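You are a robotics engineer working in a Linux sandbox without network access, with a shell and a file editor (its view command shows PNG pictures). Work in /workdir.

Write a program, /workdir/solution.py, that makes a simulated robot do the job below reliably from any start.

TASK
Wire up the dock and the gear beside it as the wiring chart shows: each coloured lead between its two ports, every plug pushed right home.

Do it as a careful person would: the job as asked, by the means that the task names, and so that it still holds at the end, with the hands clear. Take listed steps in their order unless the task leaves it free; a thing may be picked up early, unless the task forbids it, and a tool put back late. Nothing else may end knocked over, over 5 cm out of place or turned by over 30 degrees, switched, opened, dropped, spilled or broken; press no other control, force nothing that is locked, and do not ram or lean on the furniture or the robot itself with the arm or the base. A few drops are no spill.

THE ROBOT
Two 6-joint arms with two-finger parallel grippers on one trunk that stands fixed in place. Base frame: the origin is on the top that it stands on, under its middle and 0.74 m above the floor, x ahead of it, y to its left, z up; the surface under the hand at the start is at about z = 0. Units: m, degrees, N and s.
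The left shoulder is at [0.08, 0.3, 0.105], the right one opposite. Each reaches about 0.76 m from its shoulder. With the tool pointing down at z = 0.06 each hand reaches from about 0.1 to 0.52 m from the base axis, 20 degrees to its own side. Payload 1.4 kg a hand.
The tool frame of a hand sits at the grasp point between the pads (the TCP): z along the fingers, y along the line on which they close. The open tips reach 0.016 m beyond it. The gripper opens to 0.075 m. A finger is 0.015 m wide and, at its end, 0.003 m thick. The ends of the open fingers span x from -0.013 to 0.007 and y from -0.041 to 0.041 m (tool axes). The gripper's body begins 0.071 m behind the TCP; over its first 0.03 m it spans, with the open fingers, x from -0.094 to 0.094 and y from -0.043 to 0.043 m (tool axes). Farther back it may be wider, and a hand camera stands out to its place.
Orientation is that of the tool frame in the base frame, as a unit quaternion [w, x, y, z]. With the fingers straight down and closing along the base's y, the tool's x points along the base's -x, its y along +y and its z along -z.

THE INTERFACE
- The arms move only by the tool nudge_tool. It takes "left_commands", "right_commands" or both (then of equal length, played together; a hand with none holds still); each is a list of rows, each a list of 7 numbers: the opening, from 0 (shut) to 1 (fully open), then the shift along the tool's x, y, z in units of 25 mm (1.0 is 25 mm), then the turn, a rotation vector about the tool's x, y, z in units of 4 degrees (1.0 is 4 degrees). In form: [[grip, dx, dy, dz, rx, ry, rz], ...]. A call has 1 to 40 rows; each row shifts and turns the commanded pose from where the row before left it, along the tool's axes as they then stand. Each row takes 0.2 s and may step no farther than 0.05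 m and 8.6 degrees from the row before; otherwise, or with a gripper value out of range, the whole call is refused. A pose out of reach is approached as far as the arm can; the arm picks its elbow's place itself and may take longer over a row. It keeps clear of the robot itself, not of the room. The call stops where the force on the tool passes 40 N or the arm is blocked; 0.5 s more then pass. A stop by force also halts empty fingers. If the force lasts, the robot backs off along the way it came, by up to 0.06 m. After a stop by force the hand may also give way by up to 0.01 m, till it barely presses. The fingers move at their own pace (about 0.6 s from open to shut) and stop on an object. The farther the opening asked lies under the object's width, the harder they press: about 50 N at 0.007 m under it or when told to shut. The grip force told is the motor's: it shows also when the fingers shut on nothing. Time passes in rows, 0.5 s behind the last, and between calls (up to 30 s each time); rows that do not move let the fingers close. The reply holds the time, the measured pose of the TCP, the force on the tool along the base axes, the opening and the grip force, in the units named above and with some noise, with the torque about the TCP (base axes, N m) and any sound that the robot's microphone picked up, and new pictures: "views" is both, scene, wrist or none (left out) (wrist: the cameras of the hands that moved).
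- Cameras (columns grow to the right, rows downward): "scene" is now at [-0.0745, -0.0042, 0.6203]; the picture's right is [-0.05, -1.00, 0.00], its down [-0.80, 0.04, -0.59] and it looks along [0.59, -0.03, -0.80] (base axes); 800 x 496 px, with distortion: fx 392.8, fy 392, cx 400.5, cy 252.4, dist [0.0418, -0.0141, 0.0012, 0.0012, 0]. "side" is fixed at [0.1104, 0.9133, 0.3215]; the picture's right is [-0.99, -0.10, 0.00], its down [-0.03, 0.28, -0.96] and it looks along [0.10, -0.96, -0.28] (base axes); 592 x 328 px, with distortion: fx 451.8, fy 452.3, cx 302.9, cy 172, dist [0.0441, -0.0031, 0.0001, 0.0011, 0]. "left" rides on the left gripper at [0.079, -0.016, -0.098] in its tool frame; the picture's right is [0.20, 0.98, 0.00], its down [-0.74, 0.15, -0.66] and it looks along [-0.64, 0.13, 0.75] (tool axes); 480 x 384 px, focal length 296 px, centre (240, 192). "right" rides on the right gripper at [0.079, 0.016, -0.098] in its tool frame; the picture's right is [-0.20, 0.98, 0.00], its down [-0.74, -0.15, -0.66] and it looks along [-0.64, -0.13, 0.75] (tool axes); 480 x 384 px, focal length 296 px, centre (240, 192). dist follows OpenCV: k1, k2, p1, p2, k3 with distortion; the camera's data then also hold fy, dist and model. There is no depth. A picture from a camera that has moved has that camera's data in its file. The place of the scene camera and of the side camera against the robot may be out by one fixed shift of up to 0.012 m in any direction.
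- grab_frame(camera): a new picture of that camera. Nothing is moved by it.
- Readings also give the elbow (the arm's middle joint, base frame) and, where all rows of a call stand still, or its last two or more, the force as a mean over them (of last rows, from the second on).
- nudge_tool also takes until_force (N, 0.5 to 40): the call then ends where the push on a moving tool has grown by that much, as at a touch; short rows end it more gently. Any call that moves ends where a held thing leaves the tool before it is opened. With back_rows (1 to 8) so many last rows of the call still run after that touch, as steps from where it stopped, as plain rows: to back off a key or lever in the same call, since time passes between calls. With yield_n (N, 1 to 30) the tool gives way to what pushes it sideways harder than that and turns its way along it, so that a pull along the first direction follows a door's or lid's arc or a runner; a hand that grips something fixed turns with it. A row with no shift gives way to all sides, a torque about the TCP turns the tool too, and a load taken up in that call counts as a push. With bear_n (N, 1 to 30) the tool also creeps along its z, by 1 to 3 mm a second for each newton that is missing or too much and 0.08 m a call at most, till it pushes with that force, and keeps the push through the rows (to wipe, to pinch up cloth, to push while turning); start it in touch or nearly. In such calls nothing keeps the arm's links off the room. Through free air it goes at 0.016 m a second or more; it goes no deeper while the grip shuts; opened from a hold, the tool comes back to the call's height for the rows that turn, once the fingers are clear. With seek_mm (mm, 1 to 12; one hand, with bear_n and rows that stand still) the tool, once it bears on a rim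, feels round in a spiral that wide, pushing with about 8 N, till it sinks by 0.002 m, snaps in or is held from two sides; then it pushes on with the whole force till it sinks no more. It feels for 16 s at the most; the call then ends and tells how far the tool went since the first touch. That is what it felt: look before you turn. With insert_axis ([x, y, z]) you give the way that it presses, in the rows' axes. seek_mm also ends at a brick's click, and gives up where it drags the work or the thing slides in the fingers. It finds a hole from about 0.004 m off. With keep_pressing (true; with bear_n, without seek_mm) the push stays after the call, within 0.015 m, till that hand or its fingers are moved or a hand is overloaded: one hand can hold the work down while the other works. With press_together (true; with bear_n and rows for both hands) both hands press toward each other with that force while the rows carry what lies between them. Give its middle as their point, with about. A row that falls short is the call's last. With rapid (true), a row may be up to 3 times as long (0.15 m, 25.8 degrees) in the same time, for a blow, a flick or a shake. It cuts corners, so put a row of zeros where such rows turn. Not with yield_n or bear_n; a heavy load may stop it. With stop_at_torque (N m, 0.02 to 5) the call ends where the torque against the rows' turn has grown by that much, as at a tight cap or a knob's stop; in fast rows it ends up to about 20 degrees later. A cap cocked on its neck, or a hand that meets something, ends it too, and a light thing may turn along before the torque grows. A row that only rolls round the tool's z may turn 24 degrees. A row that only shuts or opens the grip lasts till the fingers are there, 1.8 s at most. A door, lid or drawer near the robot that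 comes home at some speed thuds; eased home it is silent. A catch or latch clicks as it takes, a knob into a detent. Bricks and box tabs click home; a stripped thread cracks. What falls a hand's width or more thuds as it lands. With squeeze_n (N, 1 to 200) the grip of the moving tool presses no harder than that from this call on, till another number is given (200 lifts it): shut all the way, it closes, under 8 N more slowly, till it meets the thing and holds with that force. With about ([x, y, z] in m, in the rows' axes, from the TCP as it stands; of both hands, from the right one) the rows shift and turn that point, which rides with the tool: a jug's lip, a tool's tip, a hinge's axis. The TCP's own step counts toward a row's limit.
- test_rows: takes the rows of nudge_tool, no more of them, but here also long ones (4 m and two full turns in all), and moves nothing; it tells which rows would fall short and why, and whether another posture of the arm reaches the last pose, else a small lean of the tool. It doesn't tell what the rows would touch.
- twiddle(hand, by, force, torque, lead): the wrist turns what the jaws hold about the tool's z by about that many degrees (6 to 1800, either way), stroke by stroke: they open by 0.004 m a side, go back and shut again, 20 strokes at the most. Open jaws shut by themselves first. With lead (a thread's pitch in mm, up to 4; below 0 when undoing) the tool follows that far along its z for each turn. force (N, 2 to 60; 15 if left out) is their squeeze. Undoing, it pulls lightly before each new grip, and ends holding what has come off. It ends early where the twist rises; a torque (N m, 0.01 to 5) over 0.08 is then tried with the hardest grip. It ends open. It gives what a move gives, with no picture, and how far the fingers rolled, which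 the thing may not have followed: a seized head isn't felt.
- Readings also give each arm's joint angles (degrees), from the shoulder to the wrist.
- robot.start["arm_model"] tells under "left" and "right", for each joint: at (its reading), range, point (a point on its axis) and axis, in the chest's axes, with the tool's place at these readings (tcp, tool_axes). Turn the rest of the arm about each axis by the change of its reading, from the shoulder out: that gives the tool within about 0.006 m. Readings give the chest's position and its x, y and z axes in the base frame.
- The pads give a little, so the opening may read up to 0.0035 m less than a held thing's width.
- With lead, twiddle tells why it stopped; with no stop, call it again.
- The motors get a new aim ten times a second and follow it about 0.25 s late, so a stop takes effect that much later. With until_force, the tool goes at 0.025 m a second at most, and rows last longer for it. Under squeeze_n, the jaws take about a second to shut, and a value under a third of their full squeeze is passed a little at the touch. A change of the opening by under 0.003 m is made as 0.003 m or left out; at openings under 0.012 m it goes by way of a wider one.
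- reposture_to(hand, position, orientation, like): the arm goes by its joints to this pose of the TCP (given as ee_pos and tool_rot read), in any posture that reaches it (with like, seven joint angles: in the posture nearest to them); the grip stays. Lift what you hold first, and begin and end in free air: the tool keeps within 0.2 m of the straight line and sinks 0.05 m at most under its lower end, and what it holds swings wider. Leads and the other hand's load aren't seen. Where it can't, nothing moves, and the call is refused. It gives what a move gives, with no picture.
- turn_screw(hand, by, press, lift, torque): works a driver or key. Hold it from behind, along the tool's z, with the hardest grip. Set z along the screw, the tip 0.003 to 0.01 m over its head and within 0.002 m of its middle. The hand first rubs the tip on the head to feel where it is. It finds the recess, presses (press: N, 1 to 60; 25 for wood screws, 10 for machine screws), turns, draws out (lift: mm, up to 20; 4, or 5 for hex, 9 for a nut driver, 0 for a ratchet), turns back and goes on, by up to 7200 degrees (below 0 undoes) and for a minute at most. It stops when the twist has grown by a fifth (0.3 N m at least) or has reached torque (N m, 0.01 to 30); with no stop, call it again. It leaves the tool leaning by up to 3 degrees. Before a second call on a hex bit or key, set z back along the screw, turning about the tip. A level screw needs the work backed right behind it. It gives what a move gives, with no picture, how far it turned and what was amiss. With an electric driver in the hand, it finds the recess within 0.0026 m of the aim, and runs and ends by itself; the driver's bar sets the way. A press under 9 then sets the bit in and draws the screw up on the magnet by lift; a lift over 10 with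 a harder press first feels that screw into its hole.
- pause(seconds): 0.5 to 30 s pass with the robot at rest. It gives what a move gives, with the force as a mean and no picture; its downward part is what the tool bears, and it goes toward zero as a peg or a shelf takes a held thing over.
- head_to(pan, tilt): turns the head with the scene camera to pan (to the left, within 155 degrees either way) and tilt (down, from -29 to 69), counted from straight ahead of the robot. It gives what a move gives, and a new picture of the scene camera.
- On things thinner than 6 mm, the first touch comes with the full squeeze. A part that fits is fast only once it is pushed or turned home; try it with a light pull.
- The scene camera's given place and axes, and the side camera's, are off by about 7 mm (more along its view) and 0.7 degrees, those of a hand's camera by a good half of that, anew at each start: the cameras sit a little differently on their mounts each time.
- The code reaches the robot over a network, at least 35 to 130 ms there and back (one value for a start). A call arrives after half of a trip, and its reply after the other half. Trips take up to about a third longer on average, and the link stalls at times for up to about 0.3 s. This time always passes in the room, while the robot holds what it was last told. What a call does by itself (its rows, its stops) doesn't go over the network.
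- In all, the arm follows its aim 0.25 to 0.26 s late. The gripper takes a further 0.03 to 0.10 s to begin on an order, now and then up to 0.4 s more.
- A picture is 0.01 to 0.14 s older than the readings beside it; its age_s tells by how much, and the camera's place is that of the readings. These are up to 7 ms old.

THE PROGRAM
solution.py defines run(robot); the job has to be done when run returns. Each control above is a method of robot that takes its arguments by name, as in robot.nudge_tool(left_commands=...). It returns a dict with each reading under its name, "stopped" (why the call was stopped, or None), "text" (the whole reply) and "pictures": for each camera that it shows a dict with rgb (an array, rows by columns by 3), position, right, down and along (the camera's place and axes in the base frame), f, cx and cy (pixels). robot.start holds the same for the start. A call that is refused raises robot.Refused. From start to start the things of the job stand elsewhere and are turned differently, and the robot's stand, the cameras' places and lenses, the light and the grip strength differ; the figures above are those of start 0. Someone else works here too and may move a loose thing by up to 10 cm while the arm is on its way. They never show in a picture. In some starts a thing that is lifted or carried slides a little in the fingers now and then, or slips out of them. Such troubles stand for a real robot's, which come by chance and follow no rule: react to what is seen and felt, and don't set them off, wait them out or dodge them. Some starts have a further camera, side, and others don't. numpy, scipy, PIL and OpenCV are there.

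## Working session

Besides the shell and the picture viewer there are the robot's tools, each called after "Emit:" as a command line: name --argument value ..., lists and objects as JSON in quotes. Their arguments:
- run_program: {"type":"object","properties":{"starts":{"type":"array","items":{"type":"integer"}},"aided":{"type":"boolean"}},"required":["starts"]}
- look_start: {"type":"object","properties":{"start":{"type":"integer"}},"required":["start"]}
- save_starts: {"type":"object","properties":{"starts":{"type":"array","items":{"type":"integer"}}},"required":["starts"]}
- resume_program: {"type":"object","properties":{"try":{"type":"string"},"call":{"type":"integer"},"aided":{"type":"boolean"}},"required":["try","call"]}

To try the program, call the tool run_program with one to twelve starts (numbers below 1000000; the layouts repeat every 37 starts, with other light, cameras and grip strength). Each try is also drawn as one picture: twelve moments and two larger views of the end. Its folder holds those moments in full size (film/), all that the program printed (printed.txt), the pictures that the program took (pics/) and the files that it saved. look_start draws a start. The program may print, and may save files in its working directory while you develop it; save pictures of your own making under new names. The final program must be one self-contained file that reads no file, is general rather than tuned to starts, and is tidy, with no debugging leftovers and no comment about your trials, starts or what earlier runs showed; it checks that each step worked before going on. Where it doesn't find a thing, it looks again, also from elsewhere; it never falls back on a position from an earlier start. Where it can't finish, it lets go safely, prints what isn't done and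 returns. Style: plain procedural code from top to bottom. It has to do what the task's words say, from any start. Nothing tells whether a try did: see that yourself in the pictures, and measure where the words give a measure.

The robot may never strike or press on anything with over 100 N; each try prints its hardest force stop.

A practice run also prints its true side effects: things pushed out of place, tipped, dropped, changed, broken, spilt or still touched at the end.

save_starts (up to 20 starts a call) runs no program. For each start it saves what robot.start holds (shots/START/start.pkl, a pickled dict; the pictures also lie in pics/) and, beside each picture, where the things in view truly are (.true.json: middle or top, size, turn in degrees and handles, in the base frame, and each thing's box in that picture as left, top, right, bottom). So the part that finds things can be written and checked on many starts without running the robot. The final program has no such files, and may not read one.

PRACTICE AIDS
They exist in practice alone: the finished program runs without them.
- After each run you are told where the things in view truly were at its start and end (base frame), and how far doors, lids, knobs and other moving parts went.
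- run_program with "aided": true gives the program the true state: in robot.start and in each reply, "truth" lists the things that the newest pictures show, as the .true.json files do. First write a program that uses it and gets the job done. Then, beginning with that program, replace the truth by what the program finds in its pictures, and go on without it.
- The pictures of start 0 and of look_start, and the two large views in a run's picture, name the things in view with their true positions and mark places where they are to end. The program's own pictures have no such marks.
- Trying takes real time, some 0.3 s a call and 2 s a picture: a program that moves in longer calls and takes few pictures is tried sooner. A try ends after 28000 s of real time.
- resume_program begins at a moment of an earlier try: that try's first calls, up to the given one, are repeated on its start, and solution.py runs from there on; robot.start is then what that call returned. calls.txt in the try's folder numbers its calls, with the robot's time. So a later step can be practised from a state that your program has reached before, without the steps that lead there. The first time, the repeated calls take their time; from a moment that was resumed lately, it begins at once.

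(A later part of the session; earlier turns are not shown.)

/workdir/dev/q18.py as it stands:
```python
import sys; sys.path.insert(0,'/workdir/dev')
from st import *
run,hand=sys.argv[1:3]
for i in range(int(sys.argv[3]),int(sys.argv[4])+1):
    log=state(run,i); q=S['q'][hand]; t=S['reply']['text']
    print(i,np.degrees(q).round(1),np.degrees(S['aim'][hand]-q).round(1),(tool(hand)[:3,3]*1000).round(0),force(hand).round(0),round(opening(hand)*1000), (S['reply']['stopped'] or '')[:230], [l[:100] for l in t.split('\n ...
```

View /workdir/v/a.png

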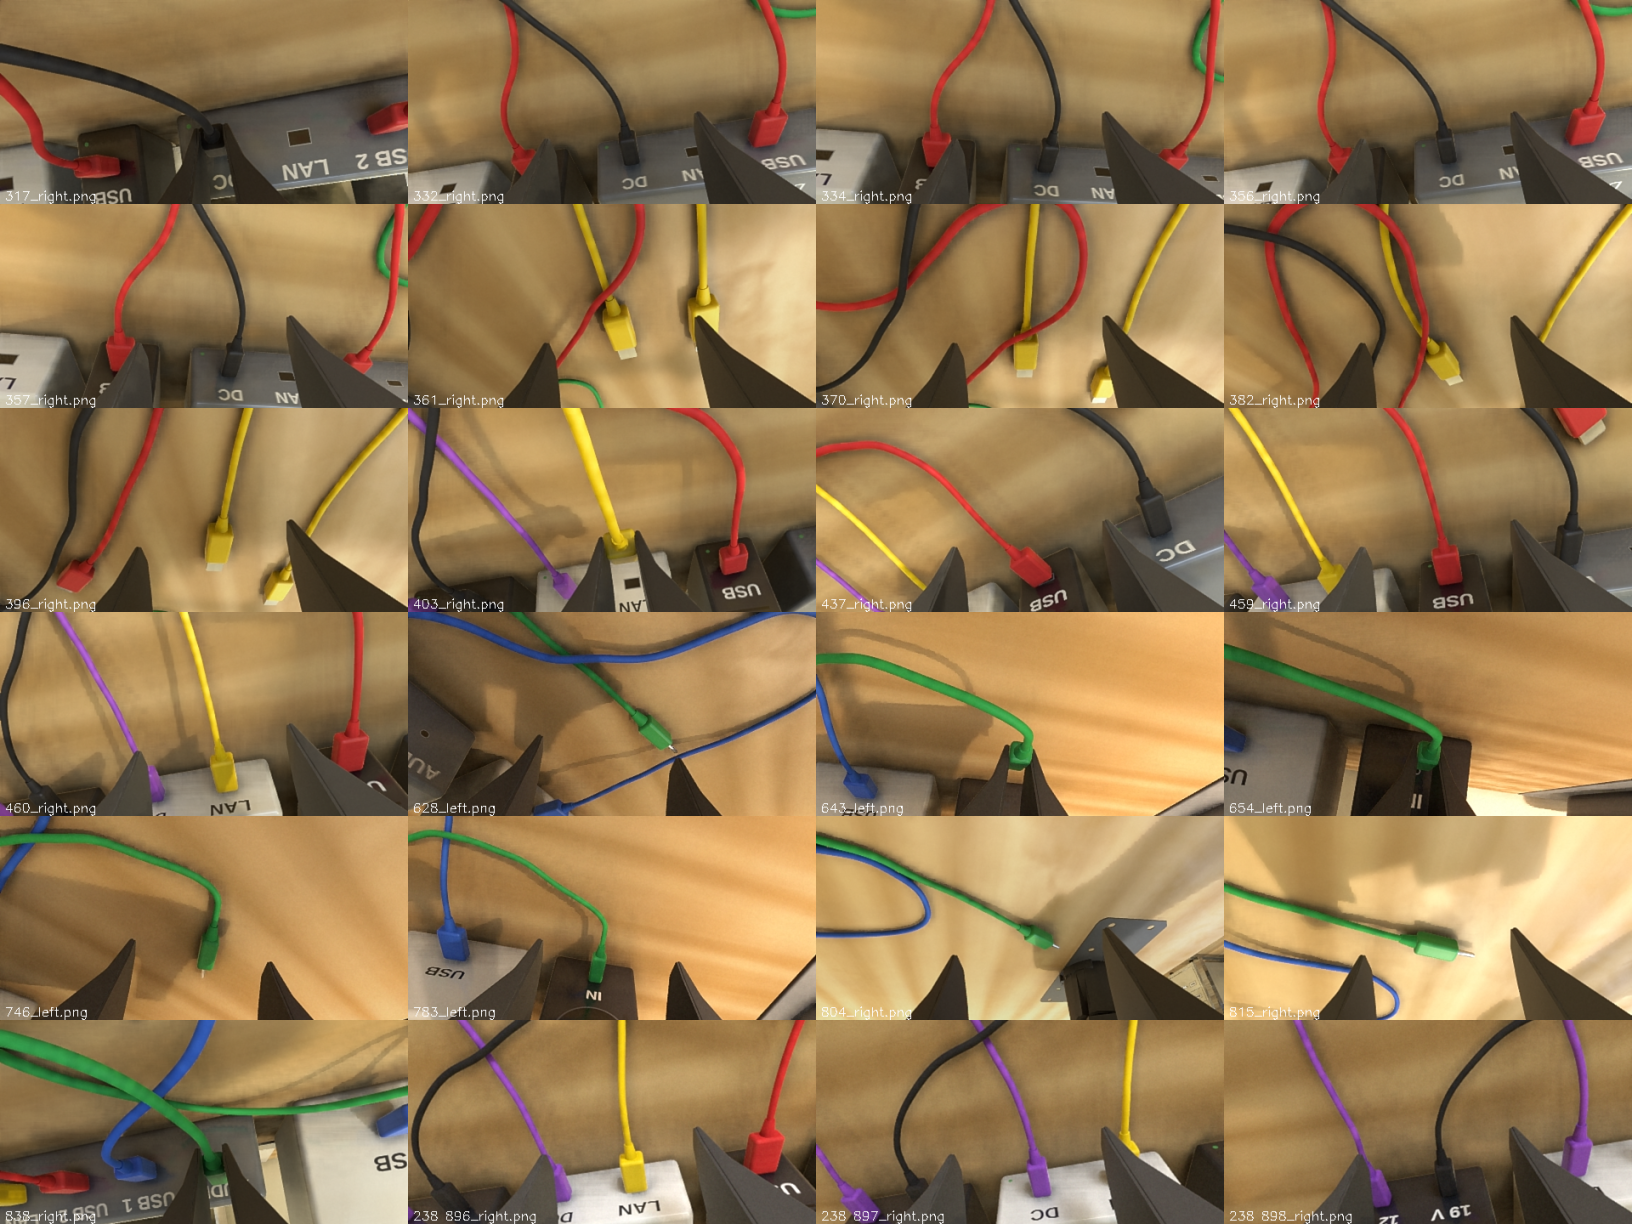

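Emit:
run_program --starts '[239]'

```text
start 239: the program ran to its end; ended at 1846 s after 1361 calls; force stops 3, the hardest at 48 N; side effects: none; picture: runs/070_start239/film.png
truly, at the start (base frame, m): green lead middle [0.367, 0.092, 0.003]; green plug middle [0.36, 0.241, 0.006], turned -7.0 degrees; green plug middle [0.41, 0.227, 0.006], turned -7.0 degrees; blue lead middle [0.319, 0.227, 0.003]; blue plug middle [0.358, 0.342, 0.006], turned 2.0 degrees; blue plug middle [0.411, 0.335, 0.006], turned 2.0 degrees; red lead middle [0.39, -0.072, 0.003]; red plug middle [0.376, 0.073, 0.006], turned -4.0 degrees; red plug middle [0.427, 0.062, 0.006], turned -5.0 degrees; yellow lead middle [0.227, -0.176, 0.003]; yellow plug middle [0.222, -0.027, 0.007], turned -8.0 degrees; yellow plug middle [0.272, -0.042, 0.007], turned -8.0 degrees; black lead middle [0.155, -0.393, 0.003]; black plug middle [0.22, -0.261, 0.007], turned -36.0 degrees; black plug middle [0.257, -0.298, 0.007], turned -36.0 degrees; purple lead middle [0.379, -0.448, 0.003]
truly, at the end (base frame, m): green lead middle [0.362, 0.213, 0.02]; green plug middle [0.458, 0.345, 0.03], turned -90.0 degrees; green plug middle [0.458, 0.115, 0.03], turned -10.0 degrees; blue lead middle [0.338, 0.165, 0.014]; blue plug middle [0.455, 0.225, 0.03], turned -90.0 degrees; blue plug middle [0.455, 0.065, 0.03], turned -90.0 degrees; red lead middle [0.325, -0.092, 0.012]; red plug middle [0.455, 0.015, 0.03], turned -90.0 degrees; red plug middle [0.455, -0.167, 0.03], turned -90.0 degrees; yellow lead middle [0.324, -0.148, 0.014]; yellow plug middle [0.457, -0.035, 0.03], turned -90.0 degrees; yellow plug middle [0.458, -0.252, 0.03], turned -90.0 degrees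; black lead middle [0.339, -0.24, 0.015]; black plug middle [0.456, -0.085, 0.03], turned -90.0 degrees; black plug middle [0.456, -0.396, 0.03], turned -90.0 degrees; purple lead middle [0.319, -0.379, 0.012]
```

```bash
cd /workdir; ./an 70 | cut -c1-420 | head -30; grep -n ">>" runs/070_start239/dbg.txt | cut -c1-200 | head -30
```

```text
== 070_start239 plain 10
180 red(-96,17,86) Lr181c94 t172 F40192 R168 inr4T@218p1
290 yellow(-197,-42,78) Lr291c13x40 t020 DRAG(-195,-97,95) Lr300(-190,-80,84)c51x32 t020 POP306 DRAG(-225,-195,71) Lr309(-218,-163,87)c32x45x49 t148 R055 Lr323(-206,-98,81) t148 inr8T@348p1 ?4=inf ?4=inf ?7=2.6 ?7=2.6 NOSNAP379[8,-2,-1] anewF PRESS7 ?4=inf
536 green(-59,218,79) Ll537c76x13 t020 DRAG(-126,180,22) Ll547(-175,218,109)c30x6x10x96 DRAG- F40551 t105 POP554 F40556 R109 inl2F@648p16 ?1=inf ?1=inf Ll680(-113,73,-32)c27 t109 R109 NOSNAP715[4,-0,1] NOSNAP735[4,0,1] NOSNAP750[4,1,0] anewF inl2F@756p4 ?2=inf Lr767(-31,98,-16)c3 t113 NOSNAP809[-1,-0,-6] NOSNAP824[2,0,5] NOSNAP844[3,-0,5] NOSNAP869[-1,-2,-8] NOSNAP884[3,-0,5] NOSNAP909[3,-0,6] NOSNAP924[-1,-0,-3] inr
976 green(-145,87,-74) Ll977 t156 Ll984 ROLL45.0 t105 POP1011 inl2T@1012p1 reach ?2=inf ?2=inf
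1041 green(-167,100,-62) Lr1044c30 t148 PASS(-155,46,-30) Lr1054(-145,66,-50) t156 R109 NOSNAP1091[8,1,2] NOSNAP1106[7,0,0] anewF NOSNAP1121[7,1,-1] anewF inr2F@1122p1 Lr1130(-124,97,-29)c1x53 DRAG- t109 R109 NOSNAP1168[-0,-1,-6] NOSNAP1183[6,0,6] anewT inr2T@1196p2
1204 green(-240,289,105) Ll1205c3 t109 R109 NOSNAP1259[6,-2,-2] anewT inl0T@1274p4
44:192    >> stopped in row 1 (right hand): the force on the tool passed its limit at 40 N (the readings are from after the stop); the commanded pose is now the measured one
83:306    >> heard: pop
170:551    >> stopped in row 1 (left hand): the force on the tool passed its limit at 48 N (the readings are from after the stop); the commanded pose is now the measured one
172:554    >> heard: pop
174:556    >> stopped in row 5 (left hand): the force on the tool passed its limit at 40 N (the readings are from after the stop); the commanded pose is now the measured one
282:1011    >> heard: pop
285:1014    >> left hand out of reach, approached as far as the arm can: row 9 (row 9: joint 4 at its end (1 is at the shoulder); short by 0.012 m and 2.0 degrees)
```

```bash
cd /workdir; W=230 ./lg 70_239 530 770 | cut -c1-230 | grep -v "peck" | head -90
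```

```text
530 push True [4.4 1.4 2.9] [5.7 1.9 3.6] [8.5 1.6 4.4] [12.2 1.3 5] [13.3 1.8 5] [11.6 1.6 3.3] [8.9 0.2 2] [8.5 -0.1 1.7]
530 plug_in left blue 1 -> True
533 look_at_port 1 -> -0.0005
536 choose_plug -> green [-59.3 218.3 6] yaw 79.9 sure 0.75 [0, 2]
537 look_closely left -> green [-58.9 221.9 6] yaw 82.3 sure 0.92 clutter 76x13
541 take left 0.0150 -> 0.0020 off [0.2 0.2 -0.3] F [-2 -0 1]
545 drag_cord left 0.0165 True -> [-126.8 180.4 6] yaw 22.7
547 look_closely left -> green [-175.4 218.5 6] yaw 109.7 sure 0.97 clutter 30x6x10x96
547 drag_cord left 0.0105 True -> None
551 >> stopped in row 1 (left hand): the force on the tool passed its limit at 48 N (the readings are from after the stop); the commanded pose is now the measured one
551 take left 0.0230 -> 0.0105 off [5.5 -5 5.2] F [2 2 5]
554 >> heard: pop
554 carry left 0.0230 -> True
556 >> stopped in row 5 (left hand): the force on the tool passed its limit at 40 N (the readings are from after the stop); the commanded pose is now the measured one
558 take_in_two_grips left 0.0230 -> 0.0109 [-195.7 289 6] yaw 90.0 off [0.2 -2.9 -0.7]
561 rear_rise left green -> -0.0003 tilt 28.5 tcp in plug [-29.8 0 11.7]
567 feel [-6.6 0.9 6.8] [3.5 0.6 12.8] [3.9 1.2 13.2] [4.9 1.8 13.6] [1 1.6 13.6] True
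648 plug_in left green 2 -> False
652 put_away left 2 -> None
660 look_at_port 1 -> inf
661 look_at_port 1 True -> inf
662 look_at_port 3 -> -0.0004
663 look_at_port 4 -> 0.0000
666 look_at_port 5 -> -0.0002
667 look_at_port 6 -> -0.0002
668 look_at_port 7 -> -0.0002
669 look_at_port 8 -> -0.0001
670 look_at_port 9 -> -0.0003
671 look_at_port 10 -> -0.0007
672 look_at_port 11 -> -0.0006
680 look_closely left -> green [-113.5 73.3 6] yaw -32.8 sure 0.80 clutter 27
684 take left 0.0230 -> 0.0109 off [-1.1 1 -0.9] F [-2 1 1]
687 carry left 0.0230 -> True
691 take_in_two_grips left 0.0230 -> 0.0109 [-84.4 56.8 6] yaw -36.0 off [-9 5.4 -0.6]
694 rear_rise left green -> None tilt 42.3 tcp in plug [-37.5 0 10.6]
701 feel [-10.3 3.5 4.6] [-0.3 1.6 13.5] [3.7 2.6 17.1] [3.9 3.3 17.5] [4.4 3.6 17.8] [1.1 4.1 18.1] True
715 push False [4.7 0.7 3.1] [5.9 1.3 2.9] [7.5 1.8 3.4] [8.1 2.4 3.5] [8.6 2.9 3.8] [9 3.2 4.2] [9.1 3.3 4.3] [7.7 2.5 2.8] [4.8 0.4 1.6] [3.9 -0 1.3]
735 push False [4.6 1.8 2.8] [5.7 2.3 2.9] [7.1 2.7 3.7] [8.3 3.2 4.2] [9 3.9 4.2] [9.1 3.9 4.3] [9.4 4 4.4] [7.5 3.1 2.6] [4.6 0.8 1.5] [3.6 0.3 0.8]
750 push False [4.7 2.4 2.8] [6.1 3.2 3.1] [7 3.3 3.3] [8.1 3.3 3.5] [9 4.1 4] [9.2 4.6 4] [9.5 4.4 4.3] [8 3.4 2.8] [5.2 1.9 0.8] [4.1 1.2 0.4]
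755 push_anew left 2 0.0041 -> False
756 plug_in left green 2 -> False
758 put_away left 2 -> None
759 look_at_port 2 -> inf
767 look_closely right -> green [-31 98.2 6] yaw -16.6 sure 0.53 clutter 3
```

```bash
cd /workdir; cat dev/two.py; cat src/x_dbg.py src/y_trace.py; ls runs/070_start239/pics | grep png | sort -n | awk -F_ '$1>520' | tr '\n' ' '
```

```text
import sys; sys.path.insert(0,'/workdir/dev')
from rl import *
# cols scale run:idx ...
cols=int(sys.argv[1]); sc=float(sys.argv[2]); ims=[]; logs={}
for a in sys.argv[3:]:
    r,i=a.split(':'); i=int(i)
    if r not in logs: logs[r]=loadrun(r)[0]
    while not logs[r][i]['pictures']: i+=1
    im=up(pic(logs[r][i]))
    if im.shape[1]>500: im=im[60:444,160:640]
    ims.append(lab(cv2.resize(im,None,fx=sc,fy=sc,interpolation=cv2.INTER_CUBIC if sc>1 else cv2.INTER_AREA),f'{r}:{i}'))
mont(ims,cols,'/workdir/v/a.png')


import pickle, glob, time, sys
np.set_printoptions(precision=4, suppress=True, linewidth=170)
LOG = []
OUT = open('dbg.txt', 'w')
def say(*a): print(len(LOG) - 1 + S.get('call0', 0), *a, file=OUT, flush=True)
def slim(o):
    if isinstance(o, dict): return {k: slim(v) for k, v in o.items() if k not in ('rgb', 'maps', 'view', 'robot', 'reply', 'pic', 'hidden')}
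    if isinstance(o, (list, tuple)): return type(o)(slim(v) for v in o)
    return o
_note = note
def note(reply):
    r = dict(reply); r['pictures'] = slim(reply['pictures'])
    r['state'] = pickle.dumps(slim({k: v for k, v in S.items() if k not in ('told', 'fixes')})); r['nfix'] = {h: len(f) for h, f in S['fixes'].items()}; r['aim'] = dict(S.get('aim', {})); LOG.append(r)
    for l in reply['text'].split('\n'):
        k = l.split(':')[0]
        if not (l == 'heard: snap' or k.startswith(('left_', 'right_', 'chest', 'head', 'time', 'picture')) or 'joints allow' in k or 'so far' in k): say('   >>', l[:300])
    return _note(reply)
def show(h, tag=''):
    T = tool(h); r = S['reply']; R = T[:3, :3]
    say(tag, 'p', (T[:3, 3] * 1000).round(1), 'tilt %.1f roll %.1f yaw %.1f' % tuple(np.degrees([np.arcsin(-R[2, 0]), np.arcsin(R[2, 1]), np.arctan2(-R[0, 1], R[1, 1])])), 'F', r[h + '_contact_force'], 'w', r[h + '_width'], r[h + '_gripper_force'])
def done():
    pickle.dump(dict(log=LOG, S=slim(S)), open('log.pkl', 'wb'))
def restore(robot, *runs):
    Ds = [pickle.load(open(f + '/log.pkl', 'rb')) for run in runs for f in glob.glob(f'/workdir/runs/{run:03d}_*')]
    D, i = min(((D, i) for D in Ds for i in range(len(D['log']))), key=lambda c: abs(c[0]['log'][c[1]]['time'] - robot.start['time']) + sum(np.abs(np.subtract(c[0]['log'][c[1]][h + '_joint angles'], robot.start[h + '_joint angles'])).sum() for h in HANDS)); r = D['log'][i]
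    S.update(snaps=0, stops=0, popped=False, snapped=set(), redone=set(), seat={}, refused={h: [] for h in HANDS}, misses=[], absent=[])
    S.update(D['S']); S.update(pickle.loads(r['state'])); S.update(robot=robot, pic={h: dict(f=296., cx=240., cy=192.) for h in HANDS}); S['call0'] = i + S.get('call0', 0)
    S['home'] = set(S['home'])
    S['fixes'] = {h: f[:r['nfix'][h]] for h, f in S['fixes'].items()}
    note(robot.start)
def desc(P):
    R = P[:3, :3]; return '%s yaw %.1f pitch %.1f roll %.1f' % ((P[:3, 3] * 1000).round(1), heading(R[:, 0]), np.degrees(np.arcsin(R[2, 0])), np.degrees(np.arcsin(R[2, 1])))
def tr(name='plug'):
    return [(t['centre'], t.get('yaw'), t.get('tilt')) for t in S['reply'].get('truth', []) if name in t['name']]
def _fmt(v):
    if isinstance(v, np.ndarray) and v.shape == (4, 4): return desc(v)
    if isinstance(v, dict) and 'P' in v: return '%s %s sure %.2f' % (v.get('colour'), desc(v['P']), v.get('sure', -1))
    if isinstance(v, dict): return 'dict'
    if isinstance(v, float): return '%.4f' % v
    if isinstance(v, list): return 'list%d' % len(v)
    return str(v)[:60]
def _trace(name, after=None):
    f = globals()[name]
    def g(*a, **k):
        t0 = time.process_time(); r = f(*a, **k)
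        say(name, *[_fmt(x) for x in a if not isinstance(x, (np.ndarray, dict, list))], '->', _fmt(r), after(r, *a, **k) if after else '', 't %.0f' % S['reply']['time'], 'cpu %.1f' % (time.process_time() - t0) if time.process_time() - t0 > 3 else '')
        return r
    globals()[name] = g
def true_plugs(colour):
    out = []
    for t in S['reply'].get('truth', []):
        if t['name'] == colour + ' plug': out.append((np.round(apply(S['base'], t['centre']) * 1000).astype(int).tolist(), t.get('yaw', 0) + 90, t.get('tilt')))
    return out
_trace('rolled_pose'); _trace('get_ready'); _trace('choose_plug', lambda r, v: r and r['ports']); _trace('pass_on'); _trace('carry'); _trace('take_in_two_grips',lambda r,h,p,T,w,g,pl:desc(g)+' off %s'%(gap(pl['T'],tool(h))[:3]*1000).round(1)); _trace('put_away'); _trace('drag_cord'); _trace('plug_in'); _trace('push_anew'); _trace('look_at_port'); _trace('press_again'); _trace('search_desk'); _trace('follow_lead')
_trace('look_closely', lambda r, h, p: r and 'clutter %s%s' % (crowding(r), ''.join('x%d' % (c * 1000) for c in crossings(r)[::8])))
_trace('take', lambda r, h, T, w: 'off %s F %s' % ((gap(T, tool(h))[:3] * 1000).round(1), force(h).round(0)))
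_trace('rear_rise', lambda r, h, c: 'tilt %.1f tcp in plug %s' % (np.degrees(np.arcsin(S['load'][h][2, 0])), (inv(S['load'][h])[:3, 3] * 1000).round(1)))
_follow = follow
TRACK = []
def follow(h, joints, *a, **k):
    r = _follow(h, joints, *a, **k)
    if TRACK: TRACK.append('%s%s' % ((tip_place(h, TRACK[0]) * 1000).round(1), '' if r else 'STOP'))
    return r
_peck = peck
def peck(h, port, y, z, **k):
    TRACK[:] = [port]; r = _peck(h, port, y, z, **k); say('  peck %.1f %.1f' % (y * 1e3, z * 1e3), *TRACK[1:], force(h).round(0)); TRACK.clear(); return r
_ff = feel_front
def feel_front(h, port):
    TRACK[:] = [port]; r = _ff(h, port); say('  feel', *TRACK[1:], r); TRACK.clear(); return r
_ph = push_home
def push_home(h, port):
    TRACK[:] = [port]; r = _ph(h, port); say('  push', r, *TRACK[1:]); TRACK.clear(); return r
_cbs = correct_by_sight
def correct_by_sight(h):
    a = S['skew'] @ tool(h) @ S['load'][h]; r = _cbs(h); say('  sight', r, (gap(a, S['skew'] @ tool(h) @ S['load'][h])[:3] * 1000).round(1)); return r
525_right.png 540_right.png 543_scene.png 544_left.png 550_left.png 553_left.png 559_left.png 574_left.png 577_scene.png 578_left.png 584_left.png 587_left.png 590_left.png 595_left.png 610_left.png 613_scene.png 614_left.png 623_left.png 624_left.png 638_left.png 641_left.png 646_left.png 737_scene.png 740_left.png 741_left.png 742_left.png 743_left.png 746_right.png 747_right.png 748_right.png 749_right.png 750_right.png 751_right.png 752_right.png 757_scene.png 760_left.png 773_left.png 776_left.png 782_left.png 840_left.png 845_scene.png 848_right.png 853_right.png 856_right.png 862_right.png 1022_scene.png 1025_left.png 1031_left.png 1034_left.png 1037_left.png 1042_left.png 1057_left.png 1060_scene.png 1061_left.png 1068_left.png 1075_left.png 1078_left.png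 1083_left.png 1100_left.png 1101_left.png 1106_scene.png 1109_left.png 1110_left.png 1111_left.png 1114_right.png 1115_right.png 1116_right.png 1117_right.png 1118_right.png 1119_right.png 1120_right.png 1125_scene.png 1128_right.png 1138_right.png 1151_right.png 1154_right.png 1157_right.png 1162_right.png 1214_scene.png 1215_right.png 1228_right.png 1231_right.png 1234_right.png 1240_right.png 1287_left.png 1290_scene.png 1308_left.png 1341_left.png 1344_left.png 1347_left.png 1352_left.png 1401_left.png 1404_scene.png 1405_left.png 1406_left.png 1407_left.png 1408_left.png 1409_left.png 1412_right.png 1413_right.png 1414_right.png 1415_right.png 1416_right.png 1417_right.png 1418_right.png 
```

```bash
cd /workdir; rm -f v/a.png; python3 dev/two.py 3 1 70_239:536 70_239:537 70_239:546 70_239:547 70_239:561 70_239:564 70_239:653 70_239:680 70_239:694; python3 dev/q18.py 70_239 left 547 559 | cut -c1-220
```

```text
547 [ 19.4  -5.6 125.4  52.4  96.4  45.4] [-0.1 -0.1  0.5 -0.8  0.3  0.5] [-189.  195.   52.] [ 3. -2.  1.] 74  []
548 [ -5.  -12.9 138.8  47.9  70.7 103.1] [ 0.4 -0.5  0.4 -0.7 -0.4  1.4] [-173.  210.   51.] [ 4. -0.  1.] 23  []
549 [ -4.6 -10.8 143.1  41.5  70.2 104.1] [-0.   0.4  0.  -1.   0.1  0.4] [-175.  207.   29.] [-1.  1.  4.] 23  []
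550 [ -4.8  -9.4 144.   38.4  68.4 104.1] [ 0.1  0.3  0.1 -0.8  2.1  0.7] [-171.  204.   25.] [-2.  1.  9.] 23  []
551 [ -4.8  -9.4 143.8  37.6  68.  104.7] [0.1 0.3 0.3 0.  2.4 0.1] [-166.  203.   27.] [2. 2. 5.] 10 stopped in row 1 (left hand): the force on the tool passed its limit at 48 N (the readings are from after the stop); t
552 [ -4.7 -12.5 140.4  44.2  69.9 104.6] [ 0.  -0.2 -0.4  1.6  0.5 -0.1] [-168.  207.   46.] [-1. -2. -3.] 10  []
553 [-23.1  -2.8 131.2  51.1  68.7  68.4] [-0.6  0.6 -0.2  6.8  2.8 -4.9] [-166.  279.   49.] [ 5. -6. -0.] 11  []
554 [-23.5   0.3 134.1  52.1  70.2  64.4] [-0.2  0.5  0.4 -0.6  1.2 -0.9] [-193.  275.   27.] [0. 1. 8.] 10  ['heard: pop']
555 [-23.5   0.4 134.4  52.   70.4  64.3] [-0.2  0.5  0.1 -0.6  1.1 -0.8] [-195.  274.   26.] [-2. -1.  3.] 13  []
556 [ -9.1  -8.5 136.   50.6  85.8  77.5] [27.1  5.3 -3.7  9.1 32.  31.4] [-193.  263.   27.] [-1.  0.  4.] 16 stopped in row 5 (left hand): the force on the tool passed its limit at 40 N (the readings are from after the
557 [ 17.8  -3.9 133.2  57.9 116.3 107. ] [ 0.1  0.9 -0.6  1.3  1.4  2. ] [-196.  258.   18.] [-0.  1.  2.] 13  []
558 [ 17.7  -3.9 133.3  57.8 116.7 107.2] [ 0.2  1.  -0.7  1.4  1.   1.7] [-195.  259.   18.] [-0. -0.  1.] 11  []
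559 [ 17.5  -7.2 127.   67.5 116.7 107. ] [ 0.4  0.7 -0.9  1.7  1.   1.9] [-196.  260.   56.] [-1.  0. -3.] 11  []
```

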